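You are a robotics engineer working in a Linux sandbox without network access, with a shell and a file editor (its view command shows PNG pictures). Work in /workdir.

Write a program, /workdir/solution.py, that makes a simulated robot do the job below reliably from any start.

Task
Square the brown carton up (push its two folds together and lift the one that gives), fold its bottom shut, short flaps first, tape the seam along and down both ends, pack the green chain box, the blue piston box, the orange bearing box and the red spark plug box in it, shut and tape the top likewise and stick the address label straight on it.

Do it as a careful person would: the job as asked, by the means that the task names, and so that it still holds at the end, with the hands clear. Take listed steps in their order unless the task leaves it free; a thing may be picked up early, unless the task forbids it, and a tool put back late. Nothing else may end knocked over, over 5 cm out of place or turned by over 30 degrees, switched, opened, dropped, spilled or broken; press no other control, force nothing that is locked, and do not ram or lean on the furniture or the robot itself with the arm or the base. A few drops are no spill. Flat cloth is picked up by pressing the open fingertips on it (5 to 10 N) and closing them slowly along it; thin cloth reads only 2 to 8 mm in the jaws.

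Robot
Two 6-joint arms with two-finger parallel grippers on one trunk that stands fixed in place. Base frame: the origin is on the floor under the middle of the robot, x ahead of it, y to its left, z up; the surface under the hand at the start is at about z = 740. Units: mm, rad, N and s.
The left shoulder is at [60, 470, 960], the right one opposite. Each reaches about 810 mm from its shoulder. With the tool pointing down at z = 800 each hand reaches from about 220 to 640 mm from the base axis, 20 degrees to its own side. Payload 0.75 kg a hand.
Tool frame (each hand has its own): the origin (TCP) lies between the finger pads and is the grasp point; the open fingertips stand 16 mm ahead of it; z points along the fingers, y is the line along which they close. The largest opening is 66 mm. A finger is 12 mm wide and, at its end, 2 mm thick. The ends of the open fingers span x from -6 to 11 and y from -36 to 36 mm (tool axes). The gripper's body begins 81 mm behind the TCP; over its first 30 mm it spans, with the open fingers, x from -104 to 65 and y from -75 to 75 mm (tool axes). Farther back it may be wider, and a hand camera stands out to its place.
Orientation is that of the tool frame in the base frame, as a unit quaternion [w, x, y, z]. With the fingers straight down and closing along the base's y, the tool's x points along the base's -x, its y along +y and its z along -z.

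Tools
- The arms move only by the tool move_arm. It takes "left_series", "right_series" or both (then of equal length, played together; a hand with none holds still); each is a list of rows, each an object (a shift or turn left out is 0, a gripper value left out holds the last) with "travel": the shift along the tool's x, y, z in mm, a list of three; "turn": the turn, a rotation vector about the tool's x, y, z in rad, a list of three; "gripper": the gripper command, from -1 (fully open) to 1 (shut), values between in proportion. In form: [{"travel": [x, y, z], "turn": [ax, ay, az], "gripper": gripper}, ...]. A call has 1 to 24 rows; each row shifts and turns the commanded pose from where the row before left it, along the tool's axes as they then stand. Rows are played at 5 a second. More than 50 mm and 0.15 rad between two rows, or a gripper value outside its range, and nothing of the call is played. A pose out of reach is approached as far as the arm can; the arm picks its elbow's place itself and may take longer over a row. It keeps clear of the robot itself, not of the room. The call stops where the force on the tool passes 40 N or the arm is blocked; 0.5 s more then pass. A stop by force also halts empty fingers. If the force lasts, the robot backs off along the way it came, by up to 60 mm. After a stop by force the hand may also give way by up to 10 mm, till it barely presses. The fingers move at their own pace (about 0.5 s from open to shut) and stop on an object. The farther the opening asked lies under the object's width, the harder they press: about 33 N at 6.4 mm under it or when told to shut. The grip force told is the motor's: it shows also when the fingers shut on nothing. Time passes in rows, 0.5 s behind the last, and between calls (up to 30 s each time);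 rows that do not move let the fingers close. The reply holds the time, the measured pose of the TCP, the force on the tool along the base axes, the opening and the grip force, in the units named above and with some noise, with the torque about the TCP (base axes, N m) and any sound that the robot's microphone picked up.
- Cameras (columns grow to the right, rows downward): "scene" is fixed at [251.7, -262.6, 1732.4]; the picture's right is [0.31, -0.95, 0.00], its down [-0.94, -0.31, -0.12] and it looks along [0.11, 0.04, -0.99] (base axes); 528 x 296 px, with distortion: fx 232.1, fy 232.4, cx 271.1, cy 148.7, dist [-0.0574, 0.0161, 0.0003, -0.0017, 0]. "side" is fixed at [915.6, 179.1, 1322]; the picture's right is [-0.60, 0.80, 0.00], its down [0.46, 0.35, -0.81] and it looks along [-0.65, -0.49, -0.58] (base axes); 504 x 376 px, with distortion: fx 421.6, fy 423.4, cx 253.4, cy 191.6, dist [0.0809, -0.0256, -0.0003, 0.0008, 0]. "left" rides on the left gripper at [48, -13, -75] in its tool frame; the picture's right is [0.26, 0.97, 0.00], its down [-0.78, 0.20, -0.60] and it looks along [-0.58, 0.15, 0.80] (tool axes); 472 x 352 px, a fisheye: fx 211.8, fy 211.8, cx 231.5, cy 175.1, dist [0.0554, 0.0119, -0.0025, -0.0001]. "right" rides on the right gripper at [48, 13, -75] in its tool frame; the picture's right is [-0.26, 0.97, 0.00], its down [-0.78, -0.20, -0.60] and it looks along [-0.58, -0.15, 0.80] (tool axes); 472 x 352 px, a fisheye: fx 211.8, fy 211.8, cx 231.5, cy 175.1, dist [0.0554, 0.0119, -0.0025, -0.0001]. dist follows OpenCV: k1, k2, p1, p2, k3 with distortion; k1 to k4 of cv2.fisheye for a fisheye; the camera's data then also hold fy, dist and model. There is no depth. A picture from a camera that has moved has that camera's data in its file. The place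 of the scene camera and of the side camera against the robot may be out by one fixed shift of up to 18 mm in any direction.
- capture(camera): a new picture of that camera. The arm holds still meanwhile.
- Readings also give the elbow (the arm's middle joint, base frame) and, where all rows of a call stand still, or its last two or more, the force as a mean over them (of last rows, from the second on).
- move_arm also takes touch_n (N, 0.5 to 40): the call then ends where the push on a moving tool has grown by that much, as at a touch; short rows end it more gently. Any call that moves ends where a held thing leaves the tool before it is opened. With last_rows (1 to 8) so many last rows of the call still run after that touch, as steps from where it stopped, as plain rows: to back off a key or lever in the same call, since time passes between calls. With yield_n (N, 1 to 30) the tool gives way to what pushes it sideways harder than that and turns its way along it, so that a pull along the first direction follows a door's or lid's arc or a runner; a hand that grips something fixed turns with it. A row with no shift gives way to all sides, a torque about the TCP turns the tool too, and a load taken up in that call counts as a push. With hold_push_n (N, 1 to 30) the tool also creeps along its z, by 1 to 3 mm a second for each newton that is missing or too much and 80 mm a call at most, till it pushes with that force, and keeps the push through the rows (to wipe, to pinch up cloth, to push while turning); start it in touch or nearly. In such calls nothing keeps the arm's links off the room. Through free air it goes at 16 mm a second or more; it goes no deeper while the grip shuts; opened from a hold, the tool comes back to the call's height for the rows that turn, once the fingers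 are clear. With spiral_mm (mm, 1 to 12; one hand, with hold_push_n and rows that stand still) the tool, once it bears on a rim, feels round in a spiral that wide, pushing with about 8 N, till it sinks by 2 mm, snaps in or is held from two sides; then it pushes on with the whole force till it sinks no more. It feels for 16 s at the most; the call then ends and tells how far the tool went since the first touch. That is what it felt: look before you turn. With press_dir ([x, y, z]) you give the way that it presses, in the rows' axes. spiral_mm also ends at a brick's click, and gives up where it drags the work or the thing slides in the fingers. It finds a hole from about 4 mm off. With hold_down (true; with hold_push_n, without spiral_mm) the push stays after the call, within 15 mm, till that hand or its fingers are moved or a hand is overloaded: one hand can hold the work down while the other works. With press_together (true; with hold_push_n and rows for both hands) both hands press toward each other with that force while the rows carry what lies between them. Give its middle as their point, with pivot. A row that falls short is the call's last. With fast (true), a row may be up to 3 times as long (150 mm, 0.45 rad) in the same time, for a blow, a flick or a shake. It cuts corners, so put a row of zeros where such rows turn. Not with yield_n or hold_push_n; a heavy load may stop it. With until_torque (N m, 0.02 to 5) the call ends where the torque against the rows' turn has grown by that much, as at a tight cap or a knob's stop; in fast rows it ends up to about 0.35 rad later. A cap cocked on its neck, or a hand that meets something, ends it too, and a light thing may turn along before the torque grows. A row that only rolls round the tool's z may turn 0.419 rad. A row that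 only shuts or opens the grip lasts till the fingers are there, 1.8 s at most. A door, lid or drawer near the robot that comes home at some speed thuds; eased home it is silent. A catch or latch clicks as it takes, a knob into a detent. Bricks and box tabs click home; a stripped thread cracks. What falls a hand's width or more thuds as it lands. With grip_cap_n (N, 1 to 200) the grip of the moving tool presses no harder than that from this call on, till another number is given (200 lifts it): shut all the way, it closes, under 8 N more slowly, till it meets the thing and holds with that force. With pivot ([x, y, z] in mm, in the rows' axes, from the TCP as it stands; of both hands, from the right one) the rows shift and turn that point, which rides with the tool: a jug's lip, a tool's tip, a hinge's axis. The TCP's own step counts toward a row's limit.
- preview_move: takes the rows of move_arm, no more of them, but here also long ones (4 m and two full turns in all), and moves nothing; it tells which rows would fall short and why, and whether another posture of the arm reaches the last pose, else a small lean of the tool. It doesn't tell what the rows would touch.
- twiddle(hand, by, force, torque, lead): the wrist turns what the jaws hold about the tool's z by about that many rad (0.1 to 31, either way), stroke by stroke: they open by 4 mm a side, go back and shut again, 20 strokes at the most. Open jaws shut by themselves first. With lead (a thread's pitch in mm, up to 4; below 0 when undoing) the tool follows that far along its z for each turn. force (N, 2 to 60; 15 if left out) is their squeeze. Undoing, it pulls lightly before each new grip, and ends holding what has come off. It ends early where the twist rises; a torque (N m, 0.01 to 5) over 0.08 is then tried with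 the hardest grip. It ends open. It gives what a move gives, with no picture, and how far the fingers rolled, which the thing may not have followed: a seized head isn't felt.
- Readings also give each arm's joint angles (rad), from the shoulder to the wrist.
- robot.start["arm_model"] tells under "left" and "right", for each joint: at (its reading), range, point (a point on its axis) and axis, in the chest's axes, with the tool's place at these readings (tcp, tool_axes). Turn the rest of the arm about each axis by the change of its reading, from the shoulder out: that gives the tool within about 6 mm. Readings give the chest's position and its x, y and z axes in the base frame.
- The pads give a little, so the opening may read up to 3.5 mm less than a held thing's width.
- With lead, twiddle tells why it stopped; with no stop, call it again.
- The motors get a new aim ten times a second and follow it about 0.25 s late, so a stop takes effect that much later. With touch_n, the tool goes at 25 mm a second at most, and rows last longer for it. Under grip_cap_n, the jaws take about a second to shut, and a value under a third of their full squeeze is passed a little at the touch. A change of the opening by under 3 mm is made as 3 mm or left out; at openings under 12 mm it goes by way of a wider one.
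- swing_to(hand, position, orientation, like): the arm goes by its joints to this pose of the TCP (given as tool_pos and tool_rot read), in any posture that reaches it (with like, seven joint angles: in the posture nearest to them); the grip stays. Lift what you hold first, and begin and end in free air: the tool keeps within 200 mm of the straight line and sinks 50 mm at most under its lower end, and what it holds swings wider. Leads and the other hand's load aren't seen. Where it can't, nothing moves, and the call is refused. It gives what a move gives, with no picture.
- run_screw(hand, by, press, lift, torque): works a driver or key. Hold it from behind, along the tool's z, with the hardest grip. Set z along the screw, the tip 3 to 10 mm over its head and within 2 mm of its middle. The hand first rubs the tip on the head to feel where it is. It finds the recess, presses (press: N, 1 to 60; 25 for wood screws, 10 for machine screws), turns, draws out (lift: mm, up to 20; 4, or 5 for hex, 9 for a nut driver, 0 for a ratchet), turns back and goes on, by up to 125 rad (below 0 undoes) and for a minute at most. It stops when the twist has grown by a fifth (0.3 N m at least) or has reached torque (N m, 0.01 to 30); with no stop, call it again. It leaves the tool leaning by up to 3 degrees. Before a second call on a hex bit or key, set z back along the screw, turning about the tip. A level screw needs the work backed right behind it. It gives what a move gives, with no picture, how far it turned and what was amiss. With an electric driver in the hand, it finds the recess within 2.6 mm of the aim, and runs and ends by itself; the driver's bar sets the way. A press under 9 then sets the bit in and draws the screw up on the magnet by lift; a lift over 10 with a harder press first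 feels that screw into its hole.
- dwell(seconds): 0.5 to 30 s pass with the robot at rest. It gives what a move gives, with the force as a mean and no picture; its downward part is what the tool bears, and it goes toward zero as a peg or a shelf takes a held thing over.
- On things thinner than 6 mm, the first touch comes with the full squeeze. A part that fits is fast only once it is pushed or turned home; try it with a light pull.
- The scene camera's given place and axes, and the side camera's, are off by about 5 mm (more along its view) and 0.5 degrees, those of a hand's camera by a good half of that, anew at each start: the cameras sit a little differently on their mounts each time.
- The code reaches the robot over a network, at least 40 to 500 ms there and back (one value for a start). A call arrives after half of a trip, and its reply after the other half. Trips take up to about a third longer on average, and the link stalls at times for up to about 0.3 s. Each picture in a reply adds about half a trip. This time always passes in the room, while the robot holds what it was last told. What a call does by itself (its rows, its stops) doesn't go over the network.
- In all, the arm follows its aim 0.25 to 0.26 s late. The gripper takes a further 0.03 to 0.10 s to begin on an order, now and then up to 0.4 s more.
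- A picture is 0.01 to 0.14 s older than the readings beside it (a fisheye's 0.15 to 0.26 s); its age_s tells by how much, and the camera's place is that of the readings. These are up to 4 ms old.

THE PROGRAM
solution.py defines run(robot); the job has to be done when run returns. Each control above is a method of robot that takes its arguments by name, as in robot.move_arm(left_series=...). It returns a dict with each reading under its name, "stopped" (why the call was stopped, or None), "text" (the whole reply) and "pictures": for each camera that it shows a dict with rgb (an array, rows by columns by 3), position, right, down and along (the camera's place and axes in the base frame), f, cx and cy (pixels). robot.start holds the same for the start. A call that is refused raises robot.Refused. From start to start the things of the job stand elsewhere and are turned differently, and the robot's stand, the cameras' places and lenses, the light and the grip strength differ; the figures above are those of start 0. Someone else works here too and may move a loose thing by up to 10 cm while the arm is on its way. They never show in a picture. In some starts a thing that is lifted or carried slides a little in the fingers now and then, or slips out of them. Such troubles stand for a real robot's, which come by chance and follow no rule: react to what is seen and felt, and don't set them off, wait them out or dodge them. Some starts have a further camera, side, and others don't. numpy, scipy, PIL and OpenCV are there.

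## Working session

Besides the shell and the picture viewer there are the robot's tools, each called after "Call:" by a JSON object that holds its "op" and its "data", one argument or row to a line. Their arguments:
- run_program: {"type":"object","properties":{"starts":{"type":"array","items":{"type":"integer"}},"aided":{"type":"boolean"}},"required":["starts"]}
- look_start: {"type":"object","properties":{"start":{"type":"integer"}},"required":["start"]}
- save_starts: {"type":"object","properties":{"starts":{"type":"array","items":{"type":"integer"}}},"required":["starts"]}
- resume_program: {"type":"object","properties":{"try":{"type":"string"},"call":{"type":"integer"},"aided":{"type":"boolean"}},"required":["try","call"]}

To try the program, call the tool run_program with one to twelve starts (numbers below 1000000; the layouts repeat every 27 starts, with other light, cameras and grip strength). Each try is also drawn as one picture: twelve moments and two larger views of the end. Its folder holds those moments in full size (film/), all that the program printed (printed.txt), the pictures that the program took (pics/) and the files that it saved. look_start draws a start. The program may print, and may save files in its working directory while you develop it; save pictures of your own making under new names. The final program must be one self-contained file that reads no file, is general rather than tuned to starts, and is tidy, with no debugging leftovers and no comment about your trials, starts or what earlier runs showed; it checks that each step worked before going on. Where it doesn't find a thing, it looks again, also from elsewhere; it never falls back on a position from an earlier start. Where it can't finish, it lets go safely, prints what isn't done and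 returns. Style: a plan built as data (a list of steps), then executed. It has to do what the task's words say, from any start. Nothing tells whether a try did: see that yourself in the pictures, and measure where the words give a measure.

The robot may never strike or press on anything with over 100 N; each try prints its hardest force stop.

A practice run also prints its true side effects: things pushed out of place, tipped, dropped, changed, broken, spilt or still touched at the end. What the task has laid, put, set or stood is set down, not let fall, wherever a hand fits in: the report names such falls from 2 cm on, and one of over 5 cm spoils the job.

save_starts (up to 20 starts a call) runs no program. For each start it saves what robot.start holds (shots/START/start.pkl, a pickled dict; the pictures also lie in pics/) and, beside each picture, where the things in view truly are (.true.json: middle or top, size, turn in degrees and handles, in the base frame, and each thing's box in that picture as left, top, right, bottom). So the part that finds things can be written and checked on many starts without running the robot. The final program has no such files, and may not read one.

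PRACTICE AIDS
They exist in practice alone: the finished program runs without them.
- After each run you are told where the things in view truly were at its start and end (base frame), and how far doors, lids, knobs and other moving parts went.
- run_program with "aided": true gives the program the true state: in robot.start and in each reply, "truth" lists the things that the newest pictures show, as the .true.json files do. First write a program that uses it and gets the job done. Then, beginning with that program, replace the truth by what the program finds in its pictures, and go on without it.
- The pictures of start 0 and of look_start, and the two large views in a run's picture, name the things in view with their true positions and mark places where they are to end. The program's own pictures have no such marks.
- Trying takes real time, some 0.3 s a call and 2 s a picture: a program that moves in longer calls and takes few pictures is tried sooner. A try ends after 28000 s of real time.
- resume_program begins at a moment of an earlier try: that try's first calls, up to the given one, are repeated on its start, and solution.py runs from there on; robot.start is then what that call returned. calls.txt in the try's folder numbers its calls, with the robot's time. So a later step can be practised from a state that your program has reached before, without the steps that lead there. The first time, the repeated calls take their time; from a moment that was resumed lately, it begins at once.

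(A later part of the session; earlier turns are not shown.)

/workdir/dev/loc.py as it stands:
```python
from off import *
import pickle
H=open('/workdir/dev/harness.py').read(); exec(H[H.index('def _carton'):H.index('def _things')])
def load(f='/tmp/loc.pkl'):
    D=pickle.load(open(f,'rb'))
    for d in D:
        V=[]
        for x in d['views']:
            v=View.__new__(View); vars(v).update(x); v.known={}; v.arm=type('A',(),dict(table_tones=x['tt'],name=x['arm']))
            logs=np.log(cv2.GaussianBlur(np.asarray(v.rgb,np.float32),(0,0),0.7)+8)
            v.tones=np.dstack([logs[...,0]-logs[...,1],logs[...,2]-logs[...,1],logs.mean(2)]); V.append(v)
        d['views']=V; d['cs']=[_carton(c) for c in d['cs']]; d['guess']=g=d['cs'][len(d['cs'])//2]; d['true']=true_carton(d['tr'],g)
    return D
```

```bash
cd /workdir; cat dev/harness.py; cat dev/dry2.py; cat dev/sum dev/t dev/l dev/ed.py
```

```text
# ================= development harness =================
import pickle, time, traceback, os, glob, copy
np.set_printoptions(suppress=True,linewidth=200)
class Spy:
    def __init__(s, robot):
        s.robot=robot; s.start=robot.start; s.Refused=robot.Refused; s.n=0; s.pics=[]; s.truth={}; s.fresh={}; s.clock=robot.start.get('clock',0)
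        s.f=open('log.txt','w'); s.t0=time.time(); s.rig=None; s.rec=[]; s.see(robot.start); s.last=robot.start; s.step=''
    def see(s,r):
        t=r.get('truth')
        if t:
            t=t['things'] if isinstance(t,dict) else t
            s.fresh={x['name']:x for x in t}; s.truth.update(s.fresh)
    def log(s,*a): print(*[np.round(x,1) if isinstance(x,(np.ndarray,float)) else x for x in a],file=s.f,flush=True)
    def capture(s,camera):
        r=s.robot.capture(camera=camera); s.n+=1; s.see(r)
        s.pics.append(dict(cam=camera,name='#%d'%s.n,pic=r['pictures'][camera],q={a.name:a.reading.copy() for a in s.rig.arms},w={a.name:a.width for a in s.rig.arms},truth=dict(s.fresh),n=s.n,step=s.step))
        return r
    def __getattr__(s,k):
        def call(**kw):
            r=getattr(s.robot,k)(**kw); s.n+=1; s.clock=r.get('clock',s.clock); s.last=r; return r
        return call
    def report(s,arms):
        r=s.last; extra=[l for l in r['text'].split('\n') if not any(k in l for k in ['_tool_','_wrist_force','_ft_torque','_grip_width','_finger_force','_joint angles','_elbow','chest ','clock','joints allow','_mean force','stops so far'])]
        o=['%s %s e%s%s w%.1f f%.0f'%(a.name[0].upper(),apply(a.at,16*Z).round().astype(int),a.miss.round().astype(int),' p%s'%a.push.round().astype(int) if a.push.any() else '',a.width,norm(r[a.name+'_wrist_force'])) for a in arms]
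        s.rec+=[(a.name,a.order.copy(),a.reading.copy(),a.sense.copy(),a.push.copy(),a.aim-a.zero,s.n) for a in arms]
        s.log('#%d %.0fs'%(s.n,s.clock),*o,*[e[:160] for e in extra])
    def state(s,cam=None):
        if cam: s.capture(cam)
        t=s.truth; ab=lambda k:''.join(w[0] for w in k.split()[2:] if w!='flap').upper()
        o=['%s:%d'%(ab(k),v['now']) for k,v in sorted(s.fresh.items()) if 'now' in v]
        for k in ('brown carton','brown carton inside','red tape gun'):
            if k in s.fresh and (k!='red tape gun' or 'gun' in s.step or 'tape' in s.step): o.append('| %s %s y%s t%s'%(k.split()[-1],[int(x) for x in t[k].get('centre',t[k].get('top'))],t[k].get('yaw'),t[k].get('tilt')))
        for k in list(BOXES)+['address label']:
            if k in s.fresh and k in s.step: o.append('| %s %s y%s t%s'%(k.split()[0],[int(x) for x in t[k]['centre']],t[k].get('yaw'),t[k].get('tilt')))
        s.log('   T#%d pic%d'%(s.n,len(s.pics)-1),*o)
    def dump(s,**kw): pickle.dump(dict(pics=s.pics,rec=s.rec,**kw),open('dump.pkl','wb'))
_send=Rig.send
def _spied(self,tracks,grips):
    try: _send(self,tracks,grips)
    finally: self.robot.report(list(tracks))
Rig.send=_spied
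TRUE={'tape gun':('red tape gun',0),'flat carton':('brown carton',0),'address label':('address label',90)}
SPY=[]
_find=Thing.find
def _found(self,views,reach=None,taken=()):
    ok=_find(self,views,reach,taken); s=SPY[0]; k,dy=TRUE.get(self.name,(self.name,0)); t=s.truth.get(k)
    e='' if not(ok and t) else 'err %s %.1f'%((self.place[:2]-t['centre'][:2]).round(1),wrap(self.turn-t['yaw']-dy,self.period or 360))
    if reach or not ok: s.log('   find',self.name,ok,'%.2f'%self.score,'' if not ok else '%s %.0f'%(self.place[:2].round(),self.turn),e)
    return ok
Thing.find=_found
_likeliest=likeliest
def likeliest(views,cartons,reach,turn):
    t0=time.process_time(); c,k=_likeliest(views,cartons,reach,turn); s=SPY[0]
    mid=np.mean([h[:3,3] for h in c.hinges()],0); t=s.truth.get('brown carton inside'); w=s.truth.get('brown carton')
    walls=np.array([apply(h,(0,0,-50.5-4*(i%2==0)*0)) for i,h in enumerate(c.hinges())])
    e=''
    if w:
        d=walls-w['centre']; i=norm(d[::2]).argmin()*2; e='err %s %.1f'%(d[i].round(),wrap(bearing(c.along)-w['yaw'],180))
    s.log('   locate %s y%.0f shear %.0f short %.0f long %.0f k%.2f %.1fs'%(c.pose[:3,3].round(),bearing(c.along),c.shear,c.short,c.long,k,time.process_time()-t0),e); s.state()
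    s.located.append((len(s.pics),len(views),[dict(vars(x)) for x in cartons],reach,turn))
    return c,k

def roller_truth(spy,bench):
    spy.capture('scene'); g=spy.fresh.get('red tape gun'); w=spy.truth['brown carton']
    if not g: return spy.log('   gun unseen')
    arm=bench.right; G=arm.at@inverse(GUN_HANGING); c=np.array(g['centre']); h=np.array(g['handles'][0])
    def res(v):
        R=G[:3,:3]@Rotation.from_rotvec(v).as_matrix()
        return np.r_[h-c-R@[-93.5,-18,0],1.5*(np.degrees(np.arccos(abs(R[2,2])))-g['tilt']),v*12]
    v=least_squares(res,np.zeros(3)).x; R=G[:3,:3]@Rotation.from_rotvec(v).as_matrix()
    C=bench.carton; yaw=bearing(C.along); yaw+=wrap(w['yaw']-yaw,180); F=on_table(*w['centre'][:2],yaw)
    F=F@pose((0,72*np.sign(apply(inverse(F),C.pose[:3,3])[1]),C.rim))
    f=lambda p:apply(inverse(F),p).round().astype(int)
    spy.log('      roller true',f(c+R@[141.5,-50.5,0]),'model',apply(inverse(C.pose@pose(C.rim*Z)),apply(G,ROLLER)).round().astype(int),'aim',apply(inverse(C.pose@pose(C.rim*Z)),apply(arm.goal@inverse(GUN_HANGING),ROLLER)).round().astype(int),'twist',np.degrees(v).round().astype(int),'carton',apply(inverse(C.pose),F[:3,3])[:2].round().astype(int),round(yaw-bearing(C.along)))
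_move=Rig.move
def _traced(self,ways,*a,**k):
    _move(self,ways,*a,**k); spy=SPY[0]
    if TRACE and spy.step.startswith('tape') and self.right in ways and spy.truth: roller_truth(spy,spy.bench)
Rig.move=_traced
def tape_cover(views, carton):
    sides = np.arange(-40, 41, 2); out=[]
    for course,seeing in (([(-104, z) for z in range(0, -64, -4)],views[:1]), ([(x, 6) for x in range(-98, 99, 7)],views), ([(104, z) for z in range(0, -64, -4)],views[1:])):
        grid = np.array([[carton.point(x, y, z) for y in range(-16,17,2)] for x, z in course])
        c=np.max([sample(v.looks("orange"), v.project(grid)).mean(1) for v in seeing], 0)
        out.append(''.join(str(min(9,int(10*k))) for k in c))
    print('   cover',out[0][::-1],out[1],out[2])
def _enc(b,v):
    if isinstance(v,Arm): return ('@arm',v.name)
    if isinstance(v,Thing): return ('@thing',v.name)
    if isinstance(v,Carton): return ('@carton',dict(vars(v)))
    if isinstance(v,Load): return ('@load',tuple(v))
    if isinstance(v,dict): return ('@dict',[(_enc(b,k),_enc(b,x)) for k,x in v.items()])
    if isinstance(v,list): return [_enc(b,x) for x in v]
    return v
def _carton(d):
    d=dict(d)
    if 'short' in d: d['flaps']=(d.pop('long'),d.pop('short'))*2
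    return Carton(**d)
def true_carton(tr,g):
    w=tr['brown carton']; now=lambda k,d=None:tr.get('brown carton '+k,{}).get('now',d)
    shear=now('left wall',now('right wall')); shear=180-now('back wall',180-g.shear) if shear is None else shear
    if abs(g.pose[2,2])<0.5: return lying(on_table(*w['centre'][:2],w['yaw']),shear)
    up=w['centre'][2]<820; end=' top flap' if up else ' bottom flap'
    F=on_table(*w['centre'][:2],w['yaw'])
    if up: C=Carton(F@pose(-SHORT/2*heading(180-shear)),180-shear,ON_BOTTOM); names=['back','right','front','left']
    else: C=Carton(F@pose(SHORT/2*heading(shear)),shear,ON_FLAPS); names=['front','right','back','left']
    if C.along@g.along<0: C=replace(C,pose=C.pose@pose(R=rz(180))); names=names[2:]+names[:2]
    return replace(C,flaps=tuple(now(n+end,a) for n,a in zip(names,g.flaps)))
def _things(b): return {t.name:t for t in (b.gun,b.label,b.flat,b.leaflet,*b.boxes.values())}
def _dec(b,v):
    if isinstance(v,list): return [_dec(b,x) for x in v]
    if isinstance(v,tuple) and v and isinstance(v[0],str):
        if v[0]=='@arm': return getattr(b,v[1])
        if v[0]=='@thing': return _things(b)[v[1]]
        if v[0]=='@carton': return _carton(v[1])
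        if v[0]=='@load': return Load(*v[1])
        if v[0]=='@dict': return {_dec(b,k):_dec(b,x) for k,x in v[1]}
    return v
def snapshot(b):
    return dict(arms={a.name:{k:_enc(b,v) for k,v in vars(a).items()} for a in b.arms},things={k:t.pose for k,t in _things(b).items()},
        bench={k:_enc(b,v) for k,v in vars(b).items() if k not in ('rig','arms','left','right','move','slide','grip','gun','label','flat','leaflet','boxes') and not callable(v)})
def restore(b,d):
    for a in b.arms: vars(a).update({k:_dec(b,v) for k,v in d['arms'][a.name].items()})
    for k,t in _things(b).items(): t.pose=d['things'][k]
    vars(b).update({k:_dec(b,v) for k,v in d['bench'].items()})
    if b.gun_place is None and b.gun in b.held.values(): b.gun_place=b.gun.pose
def key_of(r): return np.r_[r['clock'],r['left_joint angles'],r['right_joint angles']]
class Stop(Exception): pass
def print(*a,**k): __import__('builtins').print(*a,**(k or dict(file=SPY[0].f,flush=True)))
STOP=None; AGAIN=False; TRACE=False
def run(robot):
    spy=Spy(robot); SPY[:]=[spy]; spy.located=[]; first=0; snap=None; snaps=[]
    if robot.start['clock']>1:
        key=key_of(robot.start); c=[]
        for f in glob.glob('/workdir/runs/*/keys.pkl'):
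            c+=[(np.abs((k-key)*np.r_[0.02,np.ones(14)]).max(),f,i) for i,k in enumerate(pickle.load(open(f,'rb')))]
        d,f,i=min(c); all_=pickle.load(open(f.replace('keys','snaps'),'rb')); snap=all_['snaps'][i]; spy.start=all_['start']
        spy.n=snap['n']; first=[s.what for s in PLAN].index(snap['done'])+1; spy.truth={**snap['truth'],**spy.truth}; spy.log('resumed',f,snap['done'],'%.4f'%d)
    start={k:v for k,v in spy.start.items()}
    bench=Bench(spy); spy.rig=bench.rig; spy.bench=bench
    if snap:
        restore(bench,snap['state'])
        if bench.held.get(bench.right) is bench.gun:
            held=inverse(GUN_HANGING); bench.right.load=Load(filling(bench.gun.solids(held)), 3.5, apply(held, (20, -5, 29)), apply(held, ROLLER))
    def keep():
        pickle.dump(dict(start=start,snaps=snaps),open('snaps.pkl','wb')); pickle.dump([s['key'] for s in snaps],open('keys.pkl','wb'))
    def wrapped(step):
        def action(bench,*a):
            spy.step=step.what; spy.log('==',step.what,'(%.0f min)'%((time.time()-spy.t0)/60))
            try: step.action(bench,*a)
            except Exception as e:
                spy.log('!! TROUBLE',repr(e),[x.name+':'+x.line[:50] for x in traceback.extract_tb(e.__traceback__)][1:-1][:4]); spy.state('scene')
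                if 'side' in start['pictures']: spy.capture('side')
                spy.bad=snapshot(bench)
                if not AGAIN or not isinstance(e,(Trouble,spy.Refused)): spy.log(traceback.format_exc()[-300:] if not isinstance(e,Trouble) else ''); raise Stop()
                raise
            spy.state('scene'); spy.dwell(seconds=0.5); snaps.append(dict(done=step.what,n=spy.n,key=key_of(spy.last),state=snapshot(bench),truth=dict(spy.truth))); keep()
            spy.log('   -> resume at',spy.n)
            if STOP and STOP in step.what: raise Stop()
        return step._replace(action=action)
    spy.bad=None
    try: execute(bench,[wrapped(s) for s in PLAN[first:]])
    except Stop: pass
    except Exception: spy.log(traceback.format_exc()[-600:])
    spy.dump(start=start,located=spy.located,state=spy.bad or snapshot(bench))
"""kinematic dry run of the whole plan on the 27 layouts"""
import glob,sys,time,util,traceback,pickle
for f in sorted(glob.glob('/workdir/dev/src/*.py')): exec(compile(open(f).read(),f,'exec'))
np.set_printoptions(suppress=True,precision=1,linewidth=200)
LAY=pickle.load(open('/workdir/dev/lay.pkl','rb'))
class R: pass
S={}; VERB=False; EXTRA=0
def send(self,tracks,grips):
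    b=S['b']; S['rows']+=len(next(iter(tracks.values())))-1+4
    n=len(next(iter(tracks.values())))
    for i in range(1,n):
        B={a:a.balls(tracks[a][i][0] if a in tracks else a.aim) for a in self.arms}
        c=clearance(*B.values())
        if c<S['arms'][0] and 'bend' not in S['step']: S['arms']=(c,S['step'])
        for a in tracks:
            nl=len(a.load.balls); body=B[a][TIPS:len(B[a])-nl]
            g=gaps(body,FIXTURES+b.things(b.flat)).min()
            if g<S['room'][0]: S['room']=(g,S['step'],a.name)
            r=REACH-norm(back(a.forward(tracks[a][i][0]),HAND)[:3,3]-a.shoulder); r=min(r,150*a.slack(tracks[a][i][0]),150*a.slack(tracks[a][i][3]))
            S['res'][S['step']+a.name[0]]=min(r,S['res'].get(S['step']+a.name[0],99))
    for a,t in tracks.items():
        a.aim,a.sense,a.push,a.order,a.command=t[-1]; a.reading=a.aim.copy()
        if a in grips:
            a.width=grips[a]
            if grips[a]==0:
                a.width=22 if 'gun' in S['step'] else 2.5
                for x in b.boxes.values():
                    if x in b.loose and norm(x.place-a.at[:3,3])<45: a.width=width_of(x)
    self.sounds.append('rip')
Rig.send=send; Rig.look=lambda s,a:V(); Arm.learn=lambda s:None
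Thing.find=lambda s,*a,**k:True
likeliest=lambda v,c,r,t:(c[len(c)//2],1)
steer=lambda b:b.carton
sample=lambda im,px:np.ones(px.shape[:-1])
tape_cover=lambda v,c:None
class V:
    looks=lambda s,k:None
    project=lambda s,p:p[...,:2]
def survey(b):
    b.sweep(); L=S['L']
    for t in b.loose+[b.leaflet]: t.pose=L[t.name]
    b.edge=L['edge']; b.edge+=EXTRA; b.station=station_at(b.edge)
    g=level_grid((max(b.edge+40,230),620),(-340,360),TABLE,20); b.spots=g[g[...,1]<max(190,max(t.place[1] for t in b.boxes.values())-10)]
    if len(sys.argv)>2: b.station=eval(sys.argv[2])
_relay=relay
def relay(b,box,*a):
    p=box.place; _relay(b,box,*a); S['notes'].append('%s:%s>%s'%(S['step'][:4],box.name[0],box.place[:2].round().astype(int)))
def one(n):
    r=R(); r.start=util.load(n); b=Bench(r); S.update(b=b,L=LAY[n],rows=0,arms=(99,''),room=(99,'',''),res={},notes=[]); t=time.time()
    for st in PLAN:
        S['step']=st.what; f=b.flat.pose
        try: (survey if st is PLAN[0] else st.action)(b,*st.arguments)
        except Trouble as e:
            S['notes'].append('FAIL %s: %s @%s'%(st.what,e,[x.name+':%d'%x.lineno for x in traceback.extract_tb(e.__traceback__)][1:-1])); break
        if st.action is position_carton: S['notes'].append('flat %s %.0f>%s %.0f'%(f[:2,3].round(),bearing(f[:3,0]),b.flat.place[:2].round(),b.flat.turn))
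    print(n,'e%d'%b.edge,'%ds/%.0fs'%(S['rows']/5,time.time()-t),'arms %.0f %.16s'%S['arms'] if S['arms'][0]<8 else '','room %.0f %.16s %.1s'%S['room'] if S['room'][0]<5 else '',{k[:16]+k[-1]:int(v) for k,v in S['res'].items() if v<6} or '',*[x for x in S['notes'] if 'FAIL' in x or VERB],flush=True)
if __name__=='__main__':
    from multiprocessing import Pool
    Pool(2).map(one,eval(sys.argv[1]),1)
#!/usr/bin/env python
"""sum <run prefix>: one block per try: troubles, covers, last step"""
import glob,sys,re
for d in sorted(glob.glob('/workdir/runs/%s*'%sys.argv[1]),key=lambda d:int(d.split('start')[1])):
    L=open(d+'/log.txt').read().split('\n'); n=int(d.split('start')[1]); out=[]; step=''; ks=[]; t=''
    for i,l in enumerate(L):
        if l.startswith('=='): step=l[3:]
        m=re.match(r'#(\d+) (\d+)s',l)
        if m: t=m.group(0)
        if l.startswith('!!') or l.startswith('Could not back') or l.startswith('Could not find the carton again') or 'Error' in l: out.append('  %s [%s] %s'%(t,step[:26],re.sub(r"TROUBLE Trouble|\[.*",'',l)[:130]))
        if 'cover' in l: out.append(l)
        if 'thud' in l: out.append('  %s thud [%s]'%(t,step[:26]))
        m=re.search(r' k(0\.\d+) \d',l)
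        if m: ks.append(float(m.group(1)))
    print('%s (L%d) end %s %s | k %s'%(d.split('/')[-1],n%27,t,step,sorted(ks)[:3])); print('\n'.join(out))
#!/bin/bash
cd /workdir; f=${1:-$(ls -d runs/* | tail -1)}; grep -v -E "^#[0-9]+ [0-9]+s L" $f/log.txt | sed -E 's/^(#[0-9]+) [0-9]+s R \[[^]]*\]/\1/; s/ +/ /g; s/ carton \[[^]]*\] -?[0-9]+$//' | cut -c1-170
#!/bin/bash
d=${2:-$(ls -d /workdir/runs/* | tail -1)}; echo $d; tail -n ${1:-60} $d/log.txt | cut -c1-220; date +%T
class F:
    def __init__(s,n):
        import glob; s.p=glob.glob('/workdir/dev/src/%s*'%n)[0] if isinstance(n,int) else n; s.s=open(s.p).read()
    def rep(s,a,b,all=False):
        assert a in s.s,a
        s.s=s.s.replace(a,b) if all else s.s.replace(a,b,1); open(s.p,'w').write(s.s)
    def cut(s,a,b,new):
        i=s.s.index(a); j=s.s.index(b,i) if b else len(s.s); s.s=s.s[:i]+new+s.s[j:]; open(s.p,'w').write(s.s)
```

```bash
cd /workdir; cat dev/tloc.py dev/mkloc.py dev/off.py; ls runs | tail -30
```

```text
from loc import *
import multiprocessing as mp
D=[d for d in load(sys.argv[1]) if not d['run'].startswith('050')]; FAR=17; ROT=5
for a in sys.argv[2:]: exec(a)
def one(i):
    d=D[i]; t=d['true']; rng=np.random.default_rng(i); t0=time.process_time()
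    o=outline_of(d['views'],t); P,s=o.fit(o.peaks(10,3)); ref=replace(t,pose=P@t.pose); kr=s/(o.length+20)
    g=d['guess']; lie=t.pose[2,2]<0.5
    off=np.r_[rng.uniform(-FAR,FAR,2),0]; R=rz(rng.uniform(-ROT,ROT))
    if lie: cs=[replace(c,pose=shift(about(t.pose[:3,3],R),off)@c.pose) for c in d['cs']]
    else: cs=[replace(g,pose=shift(ref.pose,off)@pose(R=R))]
    if 'stand' in d['step']: cs=[replace(cs[0],shear=42)]
    if 'tape the' in d['step']: cs=[cs[0].folded(50,88)]
    if 'short' in d['step']: cs=[cs[0].folded(short=a) for a in (87,0)]
    if 'long' in d['step'] and 'fold' in d['step']: cs=[cs[0].folded(long=a) for a in (47,-20)]
    if 'spread' in d['step']: cs=[cs[0].folded(long=a) for a in (-40,0)]
    _,k,c=likeliest(d['views'],cs)
    e=np.r_[c.pose[:2,3]-ref.pose[:2,3],wrap(bearing(c.along)-bearing(ref.along)),c.shear-t.shear]; fe=np.subtract(c.flaps,t.flaps)
    bad=np.abs(e[:2]).max()>5 or abs(e[2])>2.5 or abs(e[3])>4 or np.abs(fe).max()>7
    return '%s %s #%d %-18s kref %.3f k %.3f e%s flaps%s true%s %.1fs'%('BAD' if bad else '   ',d['run'][-2:],d['n'],d['step'][:18],kr,k,e.round().astype(int),fe.round().astype(int),np.round(t.flaps).astype(int),time.process_time()-t0)
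cv2.setNumThreads(1)
R=mp.Pool(2).map(one,range(len(D)),1)
print('\n'.join(r for r in R if r.startswith('BAD') or SHOW in r)); print(sum(r.startswith('BAD') for r in R),'of',len(R),'time',np.mean([float(r.split()[-1][:-1]) for r in R]))
"""dataset of carton locates with truth"""
from off import *
import pickle,os
def truth_carton(tr,guess):
    w=tr['brown carton']; return w
def build(runs):
    out=[]
    for run in runs:
        if not os.path.exists(run+'/dump.pkl'): continue
        try: b=bench_of(run)
        except Exception as e: print(run,'skip',repr(e)[:50]); continue
        d=b.d; P=d['pics']; seen=set(); tr={}
        for (n,k,cs,reach,turn) in d.get('located',[]):
            if n in seen or n<k: continue
            seen.add(n); ps=P[n-k:n]
            if any(p['cam'] not in ('left','right') for p in ps): continue
            tr={}
            for p in P[max(0,n-k):n+1]:
                if p['n']<=ps[-1]['n']+1: tr.update(p['truth'])
            if 'brown carton' not in tr: continue
            V=[b.view(p['n']) for p in ps]
            for v in V: v.truth=None; v.rgb=np.asarray(v.rgb); v.tt=v.arm.table_tones; v.arm=v.arm.name; del v.tones
            out.append(dict(run=os.path.basename(run),n=ps[-1]['n'],step=ps[0]['step'],views=[vars(v) for v in V],cs=cs,reach=reach,turn=turn,tr={k:x for k,x in tr.items() if 'carton' in k}))
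    return out
if __name__=='__main__':
    D=build(sorted(sum([glob.glob('/workdir/runs/'+a+'*') for a in sys.argv[2:]],[])))
    pickle.dump(D,open(sys.argv[1],'wb')); print(len(D),Counter(x['step'][:22] for x in D))
"""offline helpers: rebuild views from a dump"""
import glob,sys,time,util
exec(''.join(open(f).read() for f in sorted(glob.glob('/workdir/dev/src/*.py'))))
np.set_printoptions(suppress=True,precision=1,linewidth=200)
def replay(run,sel=None):
    d=util.dump(run); A={h:Arm(h,d['start']) for h in ('left','right')}; V=[]; tr=util.truth(int(run.split('start')[1])%27)
    for p in d['pics']:
        if p['cam'] in A and (sel is None or len(V)<sel):
            tr.update(p['truth'])
            for h in A: A[h].reading=p['q'][h]
            V.append(View(p['pic'],A[p['cam']],A['left' if p['cam']=='right' else 'right']))
            V[-1].rgb=p['pic']['rgb']
    return list(A.values()),V,tr
def composite(V,z,step=1.5,x=(150,850),y=(-700,450)):
    g=level_grid(x,y,z,step); S=0;W=1e-6
    for v in V:
        px=v.project(g); w=v.shows(px)*(300/norm(g-v.pose[:3,3]))**6; S=S+sample(v.rgb.astype(np.float32),px)*w[...,None]; W=W+w
    return (S/W[...,None]).astype(np.uint8)[::-1,::-1].copy()
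import re
def bench_of(run,step=None):
    """Bench as it was at the end (or after a step) of a run, and its views"""
    import pickle
    H=open('/workdir/dev/harness.py').read(); exec(H[H.index('def _enc'):H.index('def key_of')],globals())
    run=run if run.startswith('/') else '/workdir/runs/'+run
    d=util.dump(run)
    class R: start=d['start']; Refused=Exception
    b=Bench(R); st=d['state']
    if step: st=[s for s in pickle.load(open(run+'/snaps.pkl','rb'))['snaps'] if step in s['done']][0]['state']
    restore(b,st); b.d=d
    def view(n):
        p=[p for p in d['pics'] if p['n']==n][0]; keep=[(a.reading,a.opening) for a in b.arms]
        for a in b.arms: a.reading=p['q'][a.name]; a.opening=p['w'][a.name]
        a=getattr(b,p['cam']); v=View(p['pic'],a,b.rig.other(a)); v.rgb=p['pic']['rgb']; v.truth=p['truth']
        for a,k in zip(b.arms,keep): a.reading,a.opening=k
        return v
    b.view=view
    return b
def draw(v,solids,col=(0,255,0),img=None,lines=None):
    img=v.rgb.copy() if img is None else img
    P=(lines or edges(solids,4))[0]; P=P[~hidden(P,v.eye,solids)]
    for x,y in v.project(P):
        if 0<=x<img.shape[1] and 0<=y<img.shape[0]: img[int(y+.5)%img.shape[0],int(x+.5)%img.shape[1]]=col
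    return img
049_start3
049_start7
049_start8
050_start13
050_start19
050_start3
051_start19
052_start19
053_start19
054_start19
055_start19
056_start19
057_start19
058_start19
059_start19
060_start19
061_start19
062_start19
063_start19
064_start19
065_start54
065_start55
065_start57
065_start60
065_start63
065_start67
065_start70
065_start74
066_start74
067_start74
```

```bash
cd /workdir; for r in 066_start74 067_start74; do echo $r; cut -c1-170 runs/$r/log.txt | head -40; done; for s in 55 57 60 67 74; do echo $s; grep -A12 "== square" runs/065_start$s/log.txt | cut -c1-150| head -11; done
```

```text
066_start74
resumed /workdir/runs/065_start74/keys.pkl bring the flat carton within reach 0.0000
== square the carton up (0 min)
#60 130s L [441 -60 782] e[-2 -6  4] w66.0 R [ 527 -411  781] e[1 4 2] w66.0
#61 132s L [441 -57 743] e[-1 -4  4] p[ 0  0 -4] w65.8 R [ 527 -413  741] e[1 3 3] p[ 0  0 -4] w66.0
#62 133s L [447 -62 747] e[ 2 -2  3] w66.0 R [ 527 -413  742] e[ 2 -4 -1] w66.0
#63 134s L [446 -62 743] e[ 2 -2  3] w66.0 R [ 527 -406  742] e[ 2  3 -1] w66.0
#64 136s L [445 -66 744] e[0 0 0] w66.0 R [ 526 -400  742] e[0 0 0] w66.0 stopped in row 7 (left hand): the force on the tool passed its limit at 40 N (the readings are f
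!! TROUBLE Trouble('a move ended early (stopped in row 7 (left hand): the force on the tool passed its limit at 40 N (the readings are from after the stop); the commanded
   T#65 pic0 BB:0 BT:0 BW:178 FB:0 FT:0 LB:0 LT:0 LW:2 | carton [467, -166, 743] y-77.0 t0 | inside [423, -175, 814] y-77.0 tNone

067_start74
resumed /workdir/runs/065_start74/keys.pkl bring the flat carton within reach 0.0000
== square the carton up (0 min)
#60 130s L [440 -58 781] e[-3 -5  2] w66.0 f22 R [ 527 -412  781] e[1 3 2] w66.0 f9
#61 132s L [441 -56 742] e[-2 -3  4] p[ 0  0 -4] w65.5 f24 R [ 526 -414  741] e[0 2 3] p[ 0  0 -4] w66.0 f15
#62 133s L [447 -63 748] e[ 3 -2  2] w66.0 f2 R [ 524 -406  742] e[ 0  2 -4] w66.0 f10
#63 134s L [448 -63 748] e[ 3 -3  4] w66.0 f8 R [ 524 -406  744] e[ 0  3 -5] w66.0 f11
#64 135s L [448 -64 748] e[ 4 -3  6] w66.0 f5 R [ 524 -406  744] e[ 0  3 -6] w66.0 f10
#65 137s L [419 -95 754] e[-26 -29  11] p[  4 -16  -2] w66.0 f7 R [ 513 -352  746] e[-10  52  -4] p[-4 16  0] w66.0 f11
[-4.6, 5.1, 2.2] [8.6, 0.6, -6.1] 0.1
   heights 4 4 [11.2  4.6]
#66 139s L [419 -95 754] e[-26 -29  11] p[  4 -16  -2] w66.0 f6 R [ 511 -351  774] e[-11  50  -4] p[-4 16  0] w66.0 f11
   T#67 pic0 BB:0 BT:0 BW:178 FB:0 FT:0 LB:0 LT:0 LW:2 RT:0 | carton [447, -118, 742] y-73.0 t0 | inside [404, -131, 813] y-73.0 tNone
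#68 141s L [422 -92 753] e[-23 -27  11] p[  3 -12  -2] w66.0 f12 R [ 514 -362  753] e[-9 42  0] p[-3 12  0] w66.0 f11
#69 143s L [431 -71 752] e[-11 -19  10] w66.0 f18 R [ 528 -413  754] e[1 4 1] w66.0 f8
#70 144s L [439 -50 786] e[ -4   1 -16] w66.0 f6 R [ 525 -414  807] e[-2  3 -6] w66.0 f6
#71 147s R [ 502 -316  748] e[-1  0  3] p[ 0  0 -8] w66.0 f19
#72 148s R [ 502 -315  800] e[-1  1 -5] w66.0 f6
#73 150s L [ 437 -115  859] e[  5   2 -14] w66.0 f22 R [ 420 -293  902] e[1 1 0] w66.0 f9
   find flat carton True 0.74 [467. -88.] -75 err [7.5 1.2] -1.7
   T#75 pic2 BB:0 BT:0 BW:178 FB:0 FT:0 LB:0 LT:0 LW:2 RT:0 | carton [460, -89, 742] y-73.0 t0 | inside [417, -102, 813] y-73.0 tNone
#76 156s L [434  20 770] e[-3 -4 -8] w66.0 f17 R [ 536 -331  779] e[1 3 1] w66.0 f11
#77 158s L [435  18 744] e[-2 -6  5] p[ 0  0 -4] w65.8 f16 R [ 537 -332  742] e[2 2 3] p[ 0  0 -4] w66.0 f10
#78 160s L [440  13 750] e[ 2 -4  5] w66.0 f14 R [ 533 -328  745] e[ 0  0 -6] w66.0 f14
#79 161s L [441  12 746] e[ 2 -5  7] w66.0 f8 R [ 534 -328  751] e[ 0  0 -5] w66.0 f12
#80 162s L [441  12 747] e[ 2 -5  9] w65.8 f10 R [ 533 -327  751] e[ 0  1 -5] w66.0 f13
#81 164s L [423 -18 753] e[-17 -30  16] p[  4 -15  -2] w66.0 f10 R [ 512 -269  753] e[-19  54  -3] p[-4 15  0] w66.0 f10
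[-6.0, 7.2, 3.7] [8.8, 2.4, -4.3] 0.0
   heights 1 9 [ 9.7 11.3]
#82 166s L [423 -18 753] e[-17 -30  16] p[  4 -15  -2] w66.0 f10 R [ 510 -268  780] e[-20  53  -5] p[-4 15  0] w66.0 f7
   T#83 pic3 BB:0 BT:0 BW:178 FB:0 FT:0 LB:0 LT:0 LW:2 RT:0 | carton [457, -97, 742] y-72.0 t0 | inside [415, -111, 813] y-72.0 tNone
#84 168s L [427 -16 753] e[-13 -27  15] p[  3 -12  -2] w66.0 f3 R [ 520 -281  763] e[-12  42   4] p[-3 12  0] w66.0 f3
#85 169s L [432   6 750] e[ -4 -19  12] w65.8 f14 R [ 536 -333  760] e[1 3 1] w66.0 f6
#86 171s L [432  23 788] e[ -4  -3 -10] w66.0 f6 R [ 534 -333  812] e[-2  3 -7] w66.0 f6
#87 173s R [ 508 -237  750] e[ 0 -1  6] p[ 0  0 -8] w66.0 f21
#88 175s R [ 507 -237  799] e[-1 -1 -5] w66.0 f7
#89 177s L [448 -66 900] e[5 0 4] w66.0 f11 R [ 430 -224  902] e[ 2 -1 -1] w66.0 f11
   find flat carton True 0.87 [468. -69.] -73 err [4.1 2.7] -1.0
   T#91 pic5 BB:0 BT:0 BW:178 FB:0 FT:0 LB:0 LT:0 LW:2 RT:0 | carton [464, -72, 742] y-72.0 t0 | inside [422, -86, 813] y-72.0 tNone
#92 183s L [432  37 772] e[-2 -4 -7] w66.0 f14 R [ 544 -311  781] e[1 3 2] w66.0 f13
#93 185s L [432  36 743] e[-2 -6  5] p[ 0  0 -4] w65.8 f17 R [ 542 -311  742] e[-1  3  3] p[ 0  0 -4] w65.3 f18
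55
== square the carton up (3 min)
#45 89s L [395 -46 781] e[ 1 -1  2] w66.0 R [ 419 -411  779] e[0 5 1] w66.0
#46 91s L [394 -43 740] e[0 2 1] p[ 0  0 -4] w66.0 R [ 419 -413  743] e[0 2 5] p[ 0  0 -4] w64.3
#47 92s L [399 -54 740] e[4 2 2] w66.0 R [ 417 -400  746] e[-2  4 -1] w66.0
#48 94s L [399 -57 741] e[4 0 3] p[  1 -20  -2] w66.0 R [ 419 -400  747] e[0 4 0] p[-1 20  0] w66.0
#49 97s L [399 -57 741] e[4 0 3] p[  1 -20  -2] w66.0 R [ 419 -394  780] e[1 6 1] p[-1 20  0] w66.0
#50 99s L [399 -56 741] e[4 1 2] p[  1 -12  -2] w66.0 R [ 419 -369  830] e[3 2 5] p[-1 12  0] w66.0
#51 103s L [401 -55 746] e[6 3 6] p[ 0 -5 -1] w66.0 R [ 411 -255  883] e[2 8 9] p[0 5 0] w66.0
#52 106s L [401 -56 746] e[6 1 6] w66.0 R [ 413 -352  874] e[-2  2  0] w66.0
#53 108s L [392 -18 795] e[ 0  0 -4] w66.0 R [ 416 -382  923] e[-1  1  0] w66.0
#54 111s L [ 345 -134  940] e[ 2  2 -1] w66.0 R [ 307 -287  943] e[0 0 2] w66.0
57
== square the carton up (3 min)
#44 108s L [437  -7 781] e[ 0 -2  3] w66.0 R [ 394 -369  780] e[1 4 1] w66.0
#45 110s L [438  -5 745] e[ 2 -1  7] p[ 0  0 -4] w66.0 R [ 392 -369  744] e[-1  4  5] p[ 0  0 -4] w66.0
#46 112s L [444 -11 745] e[9 5 2] w66.0 R [ 394 -356  746] e[-1  5 -1] w66.0
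#47 114s L [439 -16 746] e[4 0 2] p[ -2 -20  -2] w66.0 R [ 394 -354  748] e[0 7 1] p[ 2 20  0] w66.0
#48 116s L [438 -17 746] e[ 3 -1  2] p[ -2 -20  -2] w66.0 R [ 395 -350  779] e[0 8 0] p[ 2 20  0] w66.0
#49 118s L [438 -16 745] e[3 0 1] p[ -1 -12  -2] w66.0 R [ 401 -328  830] e[2 1 5] p[ 1 12  0] w66.0
#50 123s L [441 -17 750] e[6 0 5] p[-1 -5 -1] w66.0 R [ 415 -215  887] e[ 3  7 12] p[1 5 0] w65.6
#51 126s L [441 -17 751] e[6 0 5] w66.0 R [ 399 -307  873] e[-1  4 -1] w66.0
#52 127s L [441  20 798] e[ 1 -3 -8] w66.0 R [ 397 -340  924] e[0 1 0] w66.0
#53 131s L [354 -85 928] e[  5   1 -13] w66.0 R [ 322 -239  943] e[-1  1  2] w66.0
60
== square the carton up (3 min)
#45 89s L [393 -64 781] e[ 0 -1  2] w65.9 R [ 384 -429  780] e[1 5 1] w65.9
#46 91s L [393 -60 744] e[1 2 6] p[ 0  0 -4] w65.9 R [ 384 -430  741] e[1 4 2] p[ 0  0 -4] w65.9
#47 92s L [399 -71 746] e[7 4 3] w65.9 R [ 384 -418  744] e[0 4 0] w65.9
#48 94s L [392 -77 745] e[ 0 -2  2] p[ -1 -20  -2] w65.9 R [ 383 -415  745] e[0 7 0] p[ 1 20  0] w65.9
#49 97s L [391 -77 745] e[-1 -3  2] p[ -1 -20  -2] w65.9 R [ 383 -412  777] e[-1  8  1] p[ 1 20  0] w65.9
#50 99s L [391 -78 746] e[-1 -3  2] p[  0 -12  -2] w65.9 R [ 386 -388  827] e[2 1 4] p[ 0 12  0] w65.9
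#51 103s L [392 -78 749] e[ 0 -2  5] p[ 0 -5 -1] w65.9 R [ 391 -275  882] e[ 4  6 10] p[0 5 0] w65.9
#52 106s L [396 -77 750] e[ 3 -1  5] w65.9 R [ 385 -370  873] e[1 2 1] w65.9
#53 108s L [394 -36 799] e[ 0  0 -5] w65.9 R [ 383 -400  921] e[0 2 0] w65.9
#54 111s L [ 318 -120  912] e[ 2  2 -9] w65.9 R [ 290 -301  943] e[1 0 2] w65.9
67
== square the carton up (3 min)
#45 106s L [331 -85 780] e[ 1 -1  2] w66.0 R [ 412 -443  780] e[2 3 2] w66.0
#46 108s L [331 -85 748] e[ 2 -2  9] p[ 0  0 -4] w66.0 R [ 412 -444  743] e[2 2 5] p[ 0  0 -4] w65.1
#47 109s L [336 -95 748] e[4 0 2] w66.0 R [ 409 -432  745] e[ 1  2 -2] w66.0
#48 112s L [334 -95 747] e[2 0 1] p[  4 -20  -2] w66.0 R [ 409 -429  747] e[2 6 0] p[-4 20  0] w66.0
#49 114s L [334 -96 748] e[ 2 -1  2] p[  4 -20  -2] w66.0 R [ 408 -424  778] e[ 1  7 -1] p[-4 20  0] w66.0
#50 117s L [334 -96 748] e[ 2 -1  1] p[  3 -12  -2] w66.0 R [ 405 -402  826] e[4 0 1] p[-3 12  0] w66.0
#51 121s L [337 -97 752] e[ 4 -1  4] p[ 1 -5 -1] w66.0 R [ 381 -292  884] e[3 6 9] p[-1  5  0] w66.0
#52 124s L [337 -96 751] e[5 0 4] w66.0 R [ 397 -384  875] e[0 2 1] w66.0
#53 126s L [323 -59 805] e[ 0 -2 -2] w66.0 R [ 403 -413  922] e[ 0  2 -2] w66.0
#54 130s L [ 303 -149  921] e[3 1 1] w66.0 R [ 270 -329  942] e[ 3 -1  1] w66.0
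74
== square the carton up (4 min)
#60 130s L [441 -58 782] e[-2 -5  3] w66.0 R [ 527 -411  781] e[1 4 2] w66.0
#61 132s L [440 -56 742] e[-3 -2  3] p[ 0  0 -4] w65.5 R [ 526 -411  741] e[0 4 3] p[ 0  0 -4] w66.0
#62 133s L [450 -66 743] e[ 4 -1  3] w66.0 R [ 524 -403  742] e[ 1  1 -3] w66.0
#63 135s L [449 -66 743] e[ 3 -1  3] p[  4 -19  -2] w66.0 R [ 524 -401  742] e[ 1  3 -3] p[-4 19  0] w66.0
#64 137s L [448 -65 742] e[2 0 2] p[  4 -19  -2] w66.0 R [ 524 -399  774] e[ 2  2 -3] p[-4 19  0] w66.0
#65 140s L [448 -65 743] e[3 0 2] p[  3 -12  -2] w66.0 R [ 520 -392  820] e[  4 -20  -3] p[-3 12  0] w66.0
#66 142s L [464 -58 747] e[0 0 0] w66.0 R [ 524 -377  866] e[0 0 0] w66.0 stopped in row 10 (right hand): the arm was blocked (hand on something outsi
!! TROUBLE Trouble('a move ended early (stopped in row 10 (right hand): the arm was blocked (hand on something outside); the commanded pose is now the
   T#67 pic24 BB:0 BT:0 BW:178 FB:0 FT:0 LB:0 LT:0 LW:2 | carton [478, -155, 781] y-79.0 t21 | inside [432, -138, 849] y-79.0 tNone
Could not square the carton up: a move ended early (stopped in row 10 (right hand): the arm was blocked (hand on something outside); the commanded pos
```

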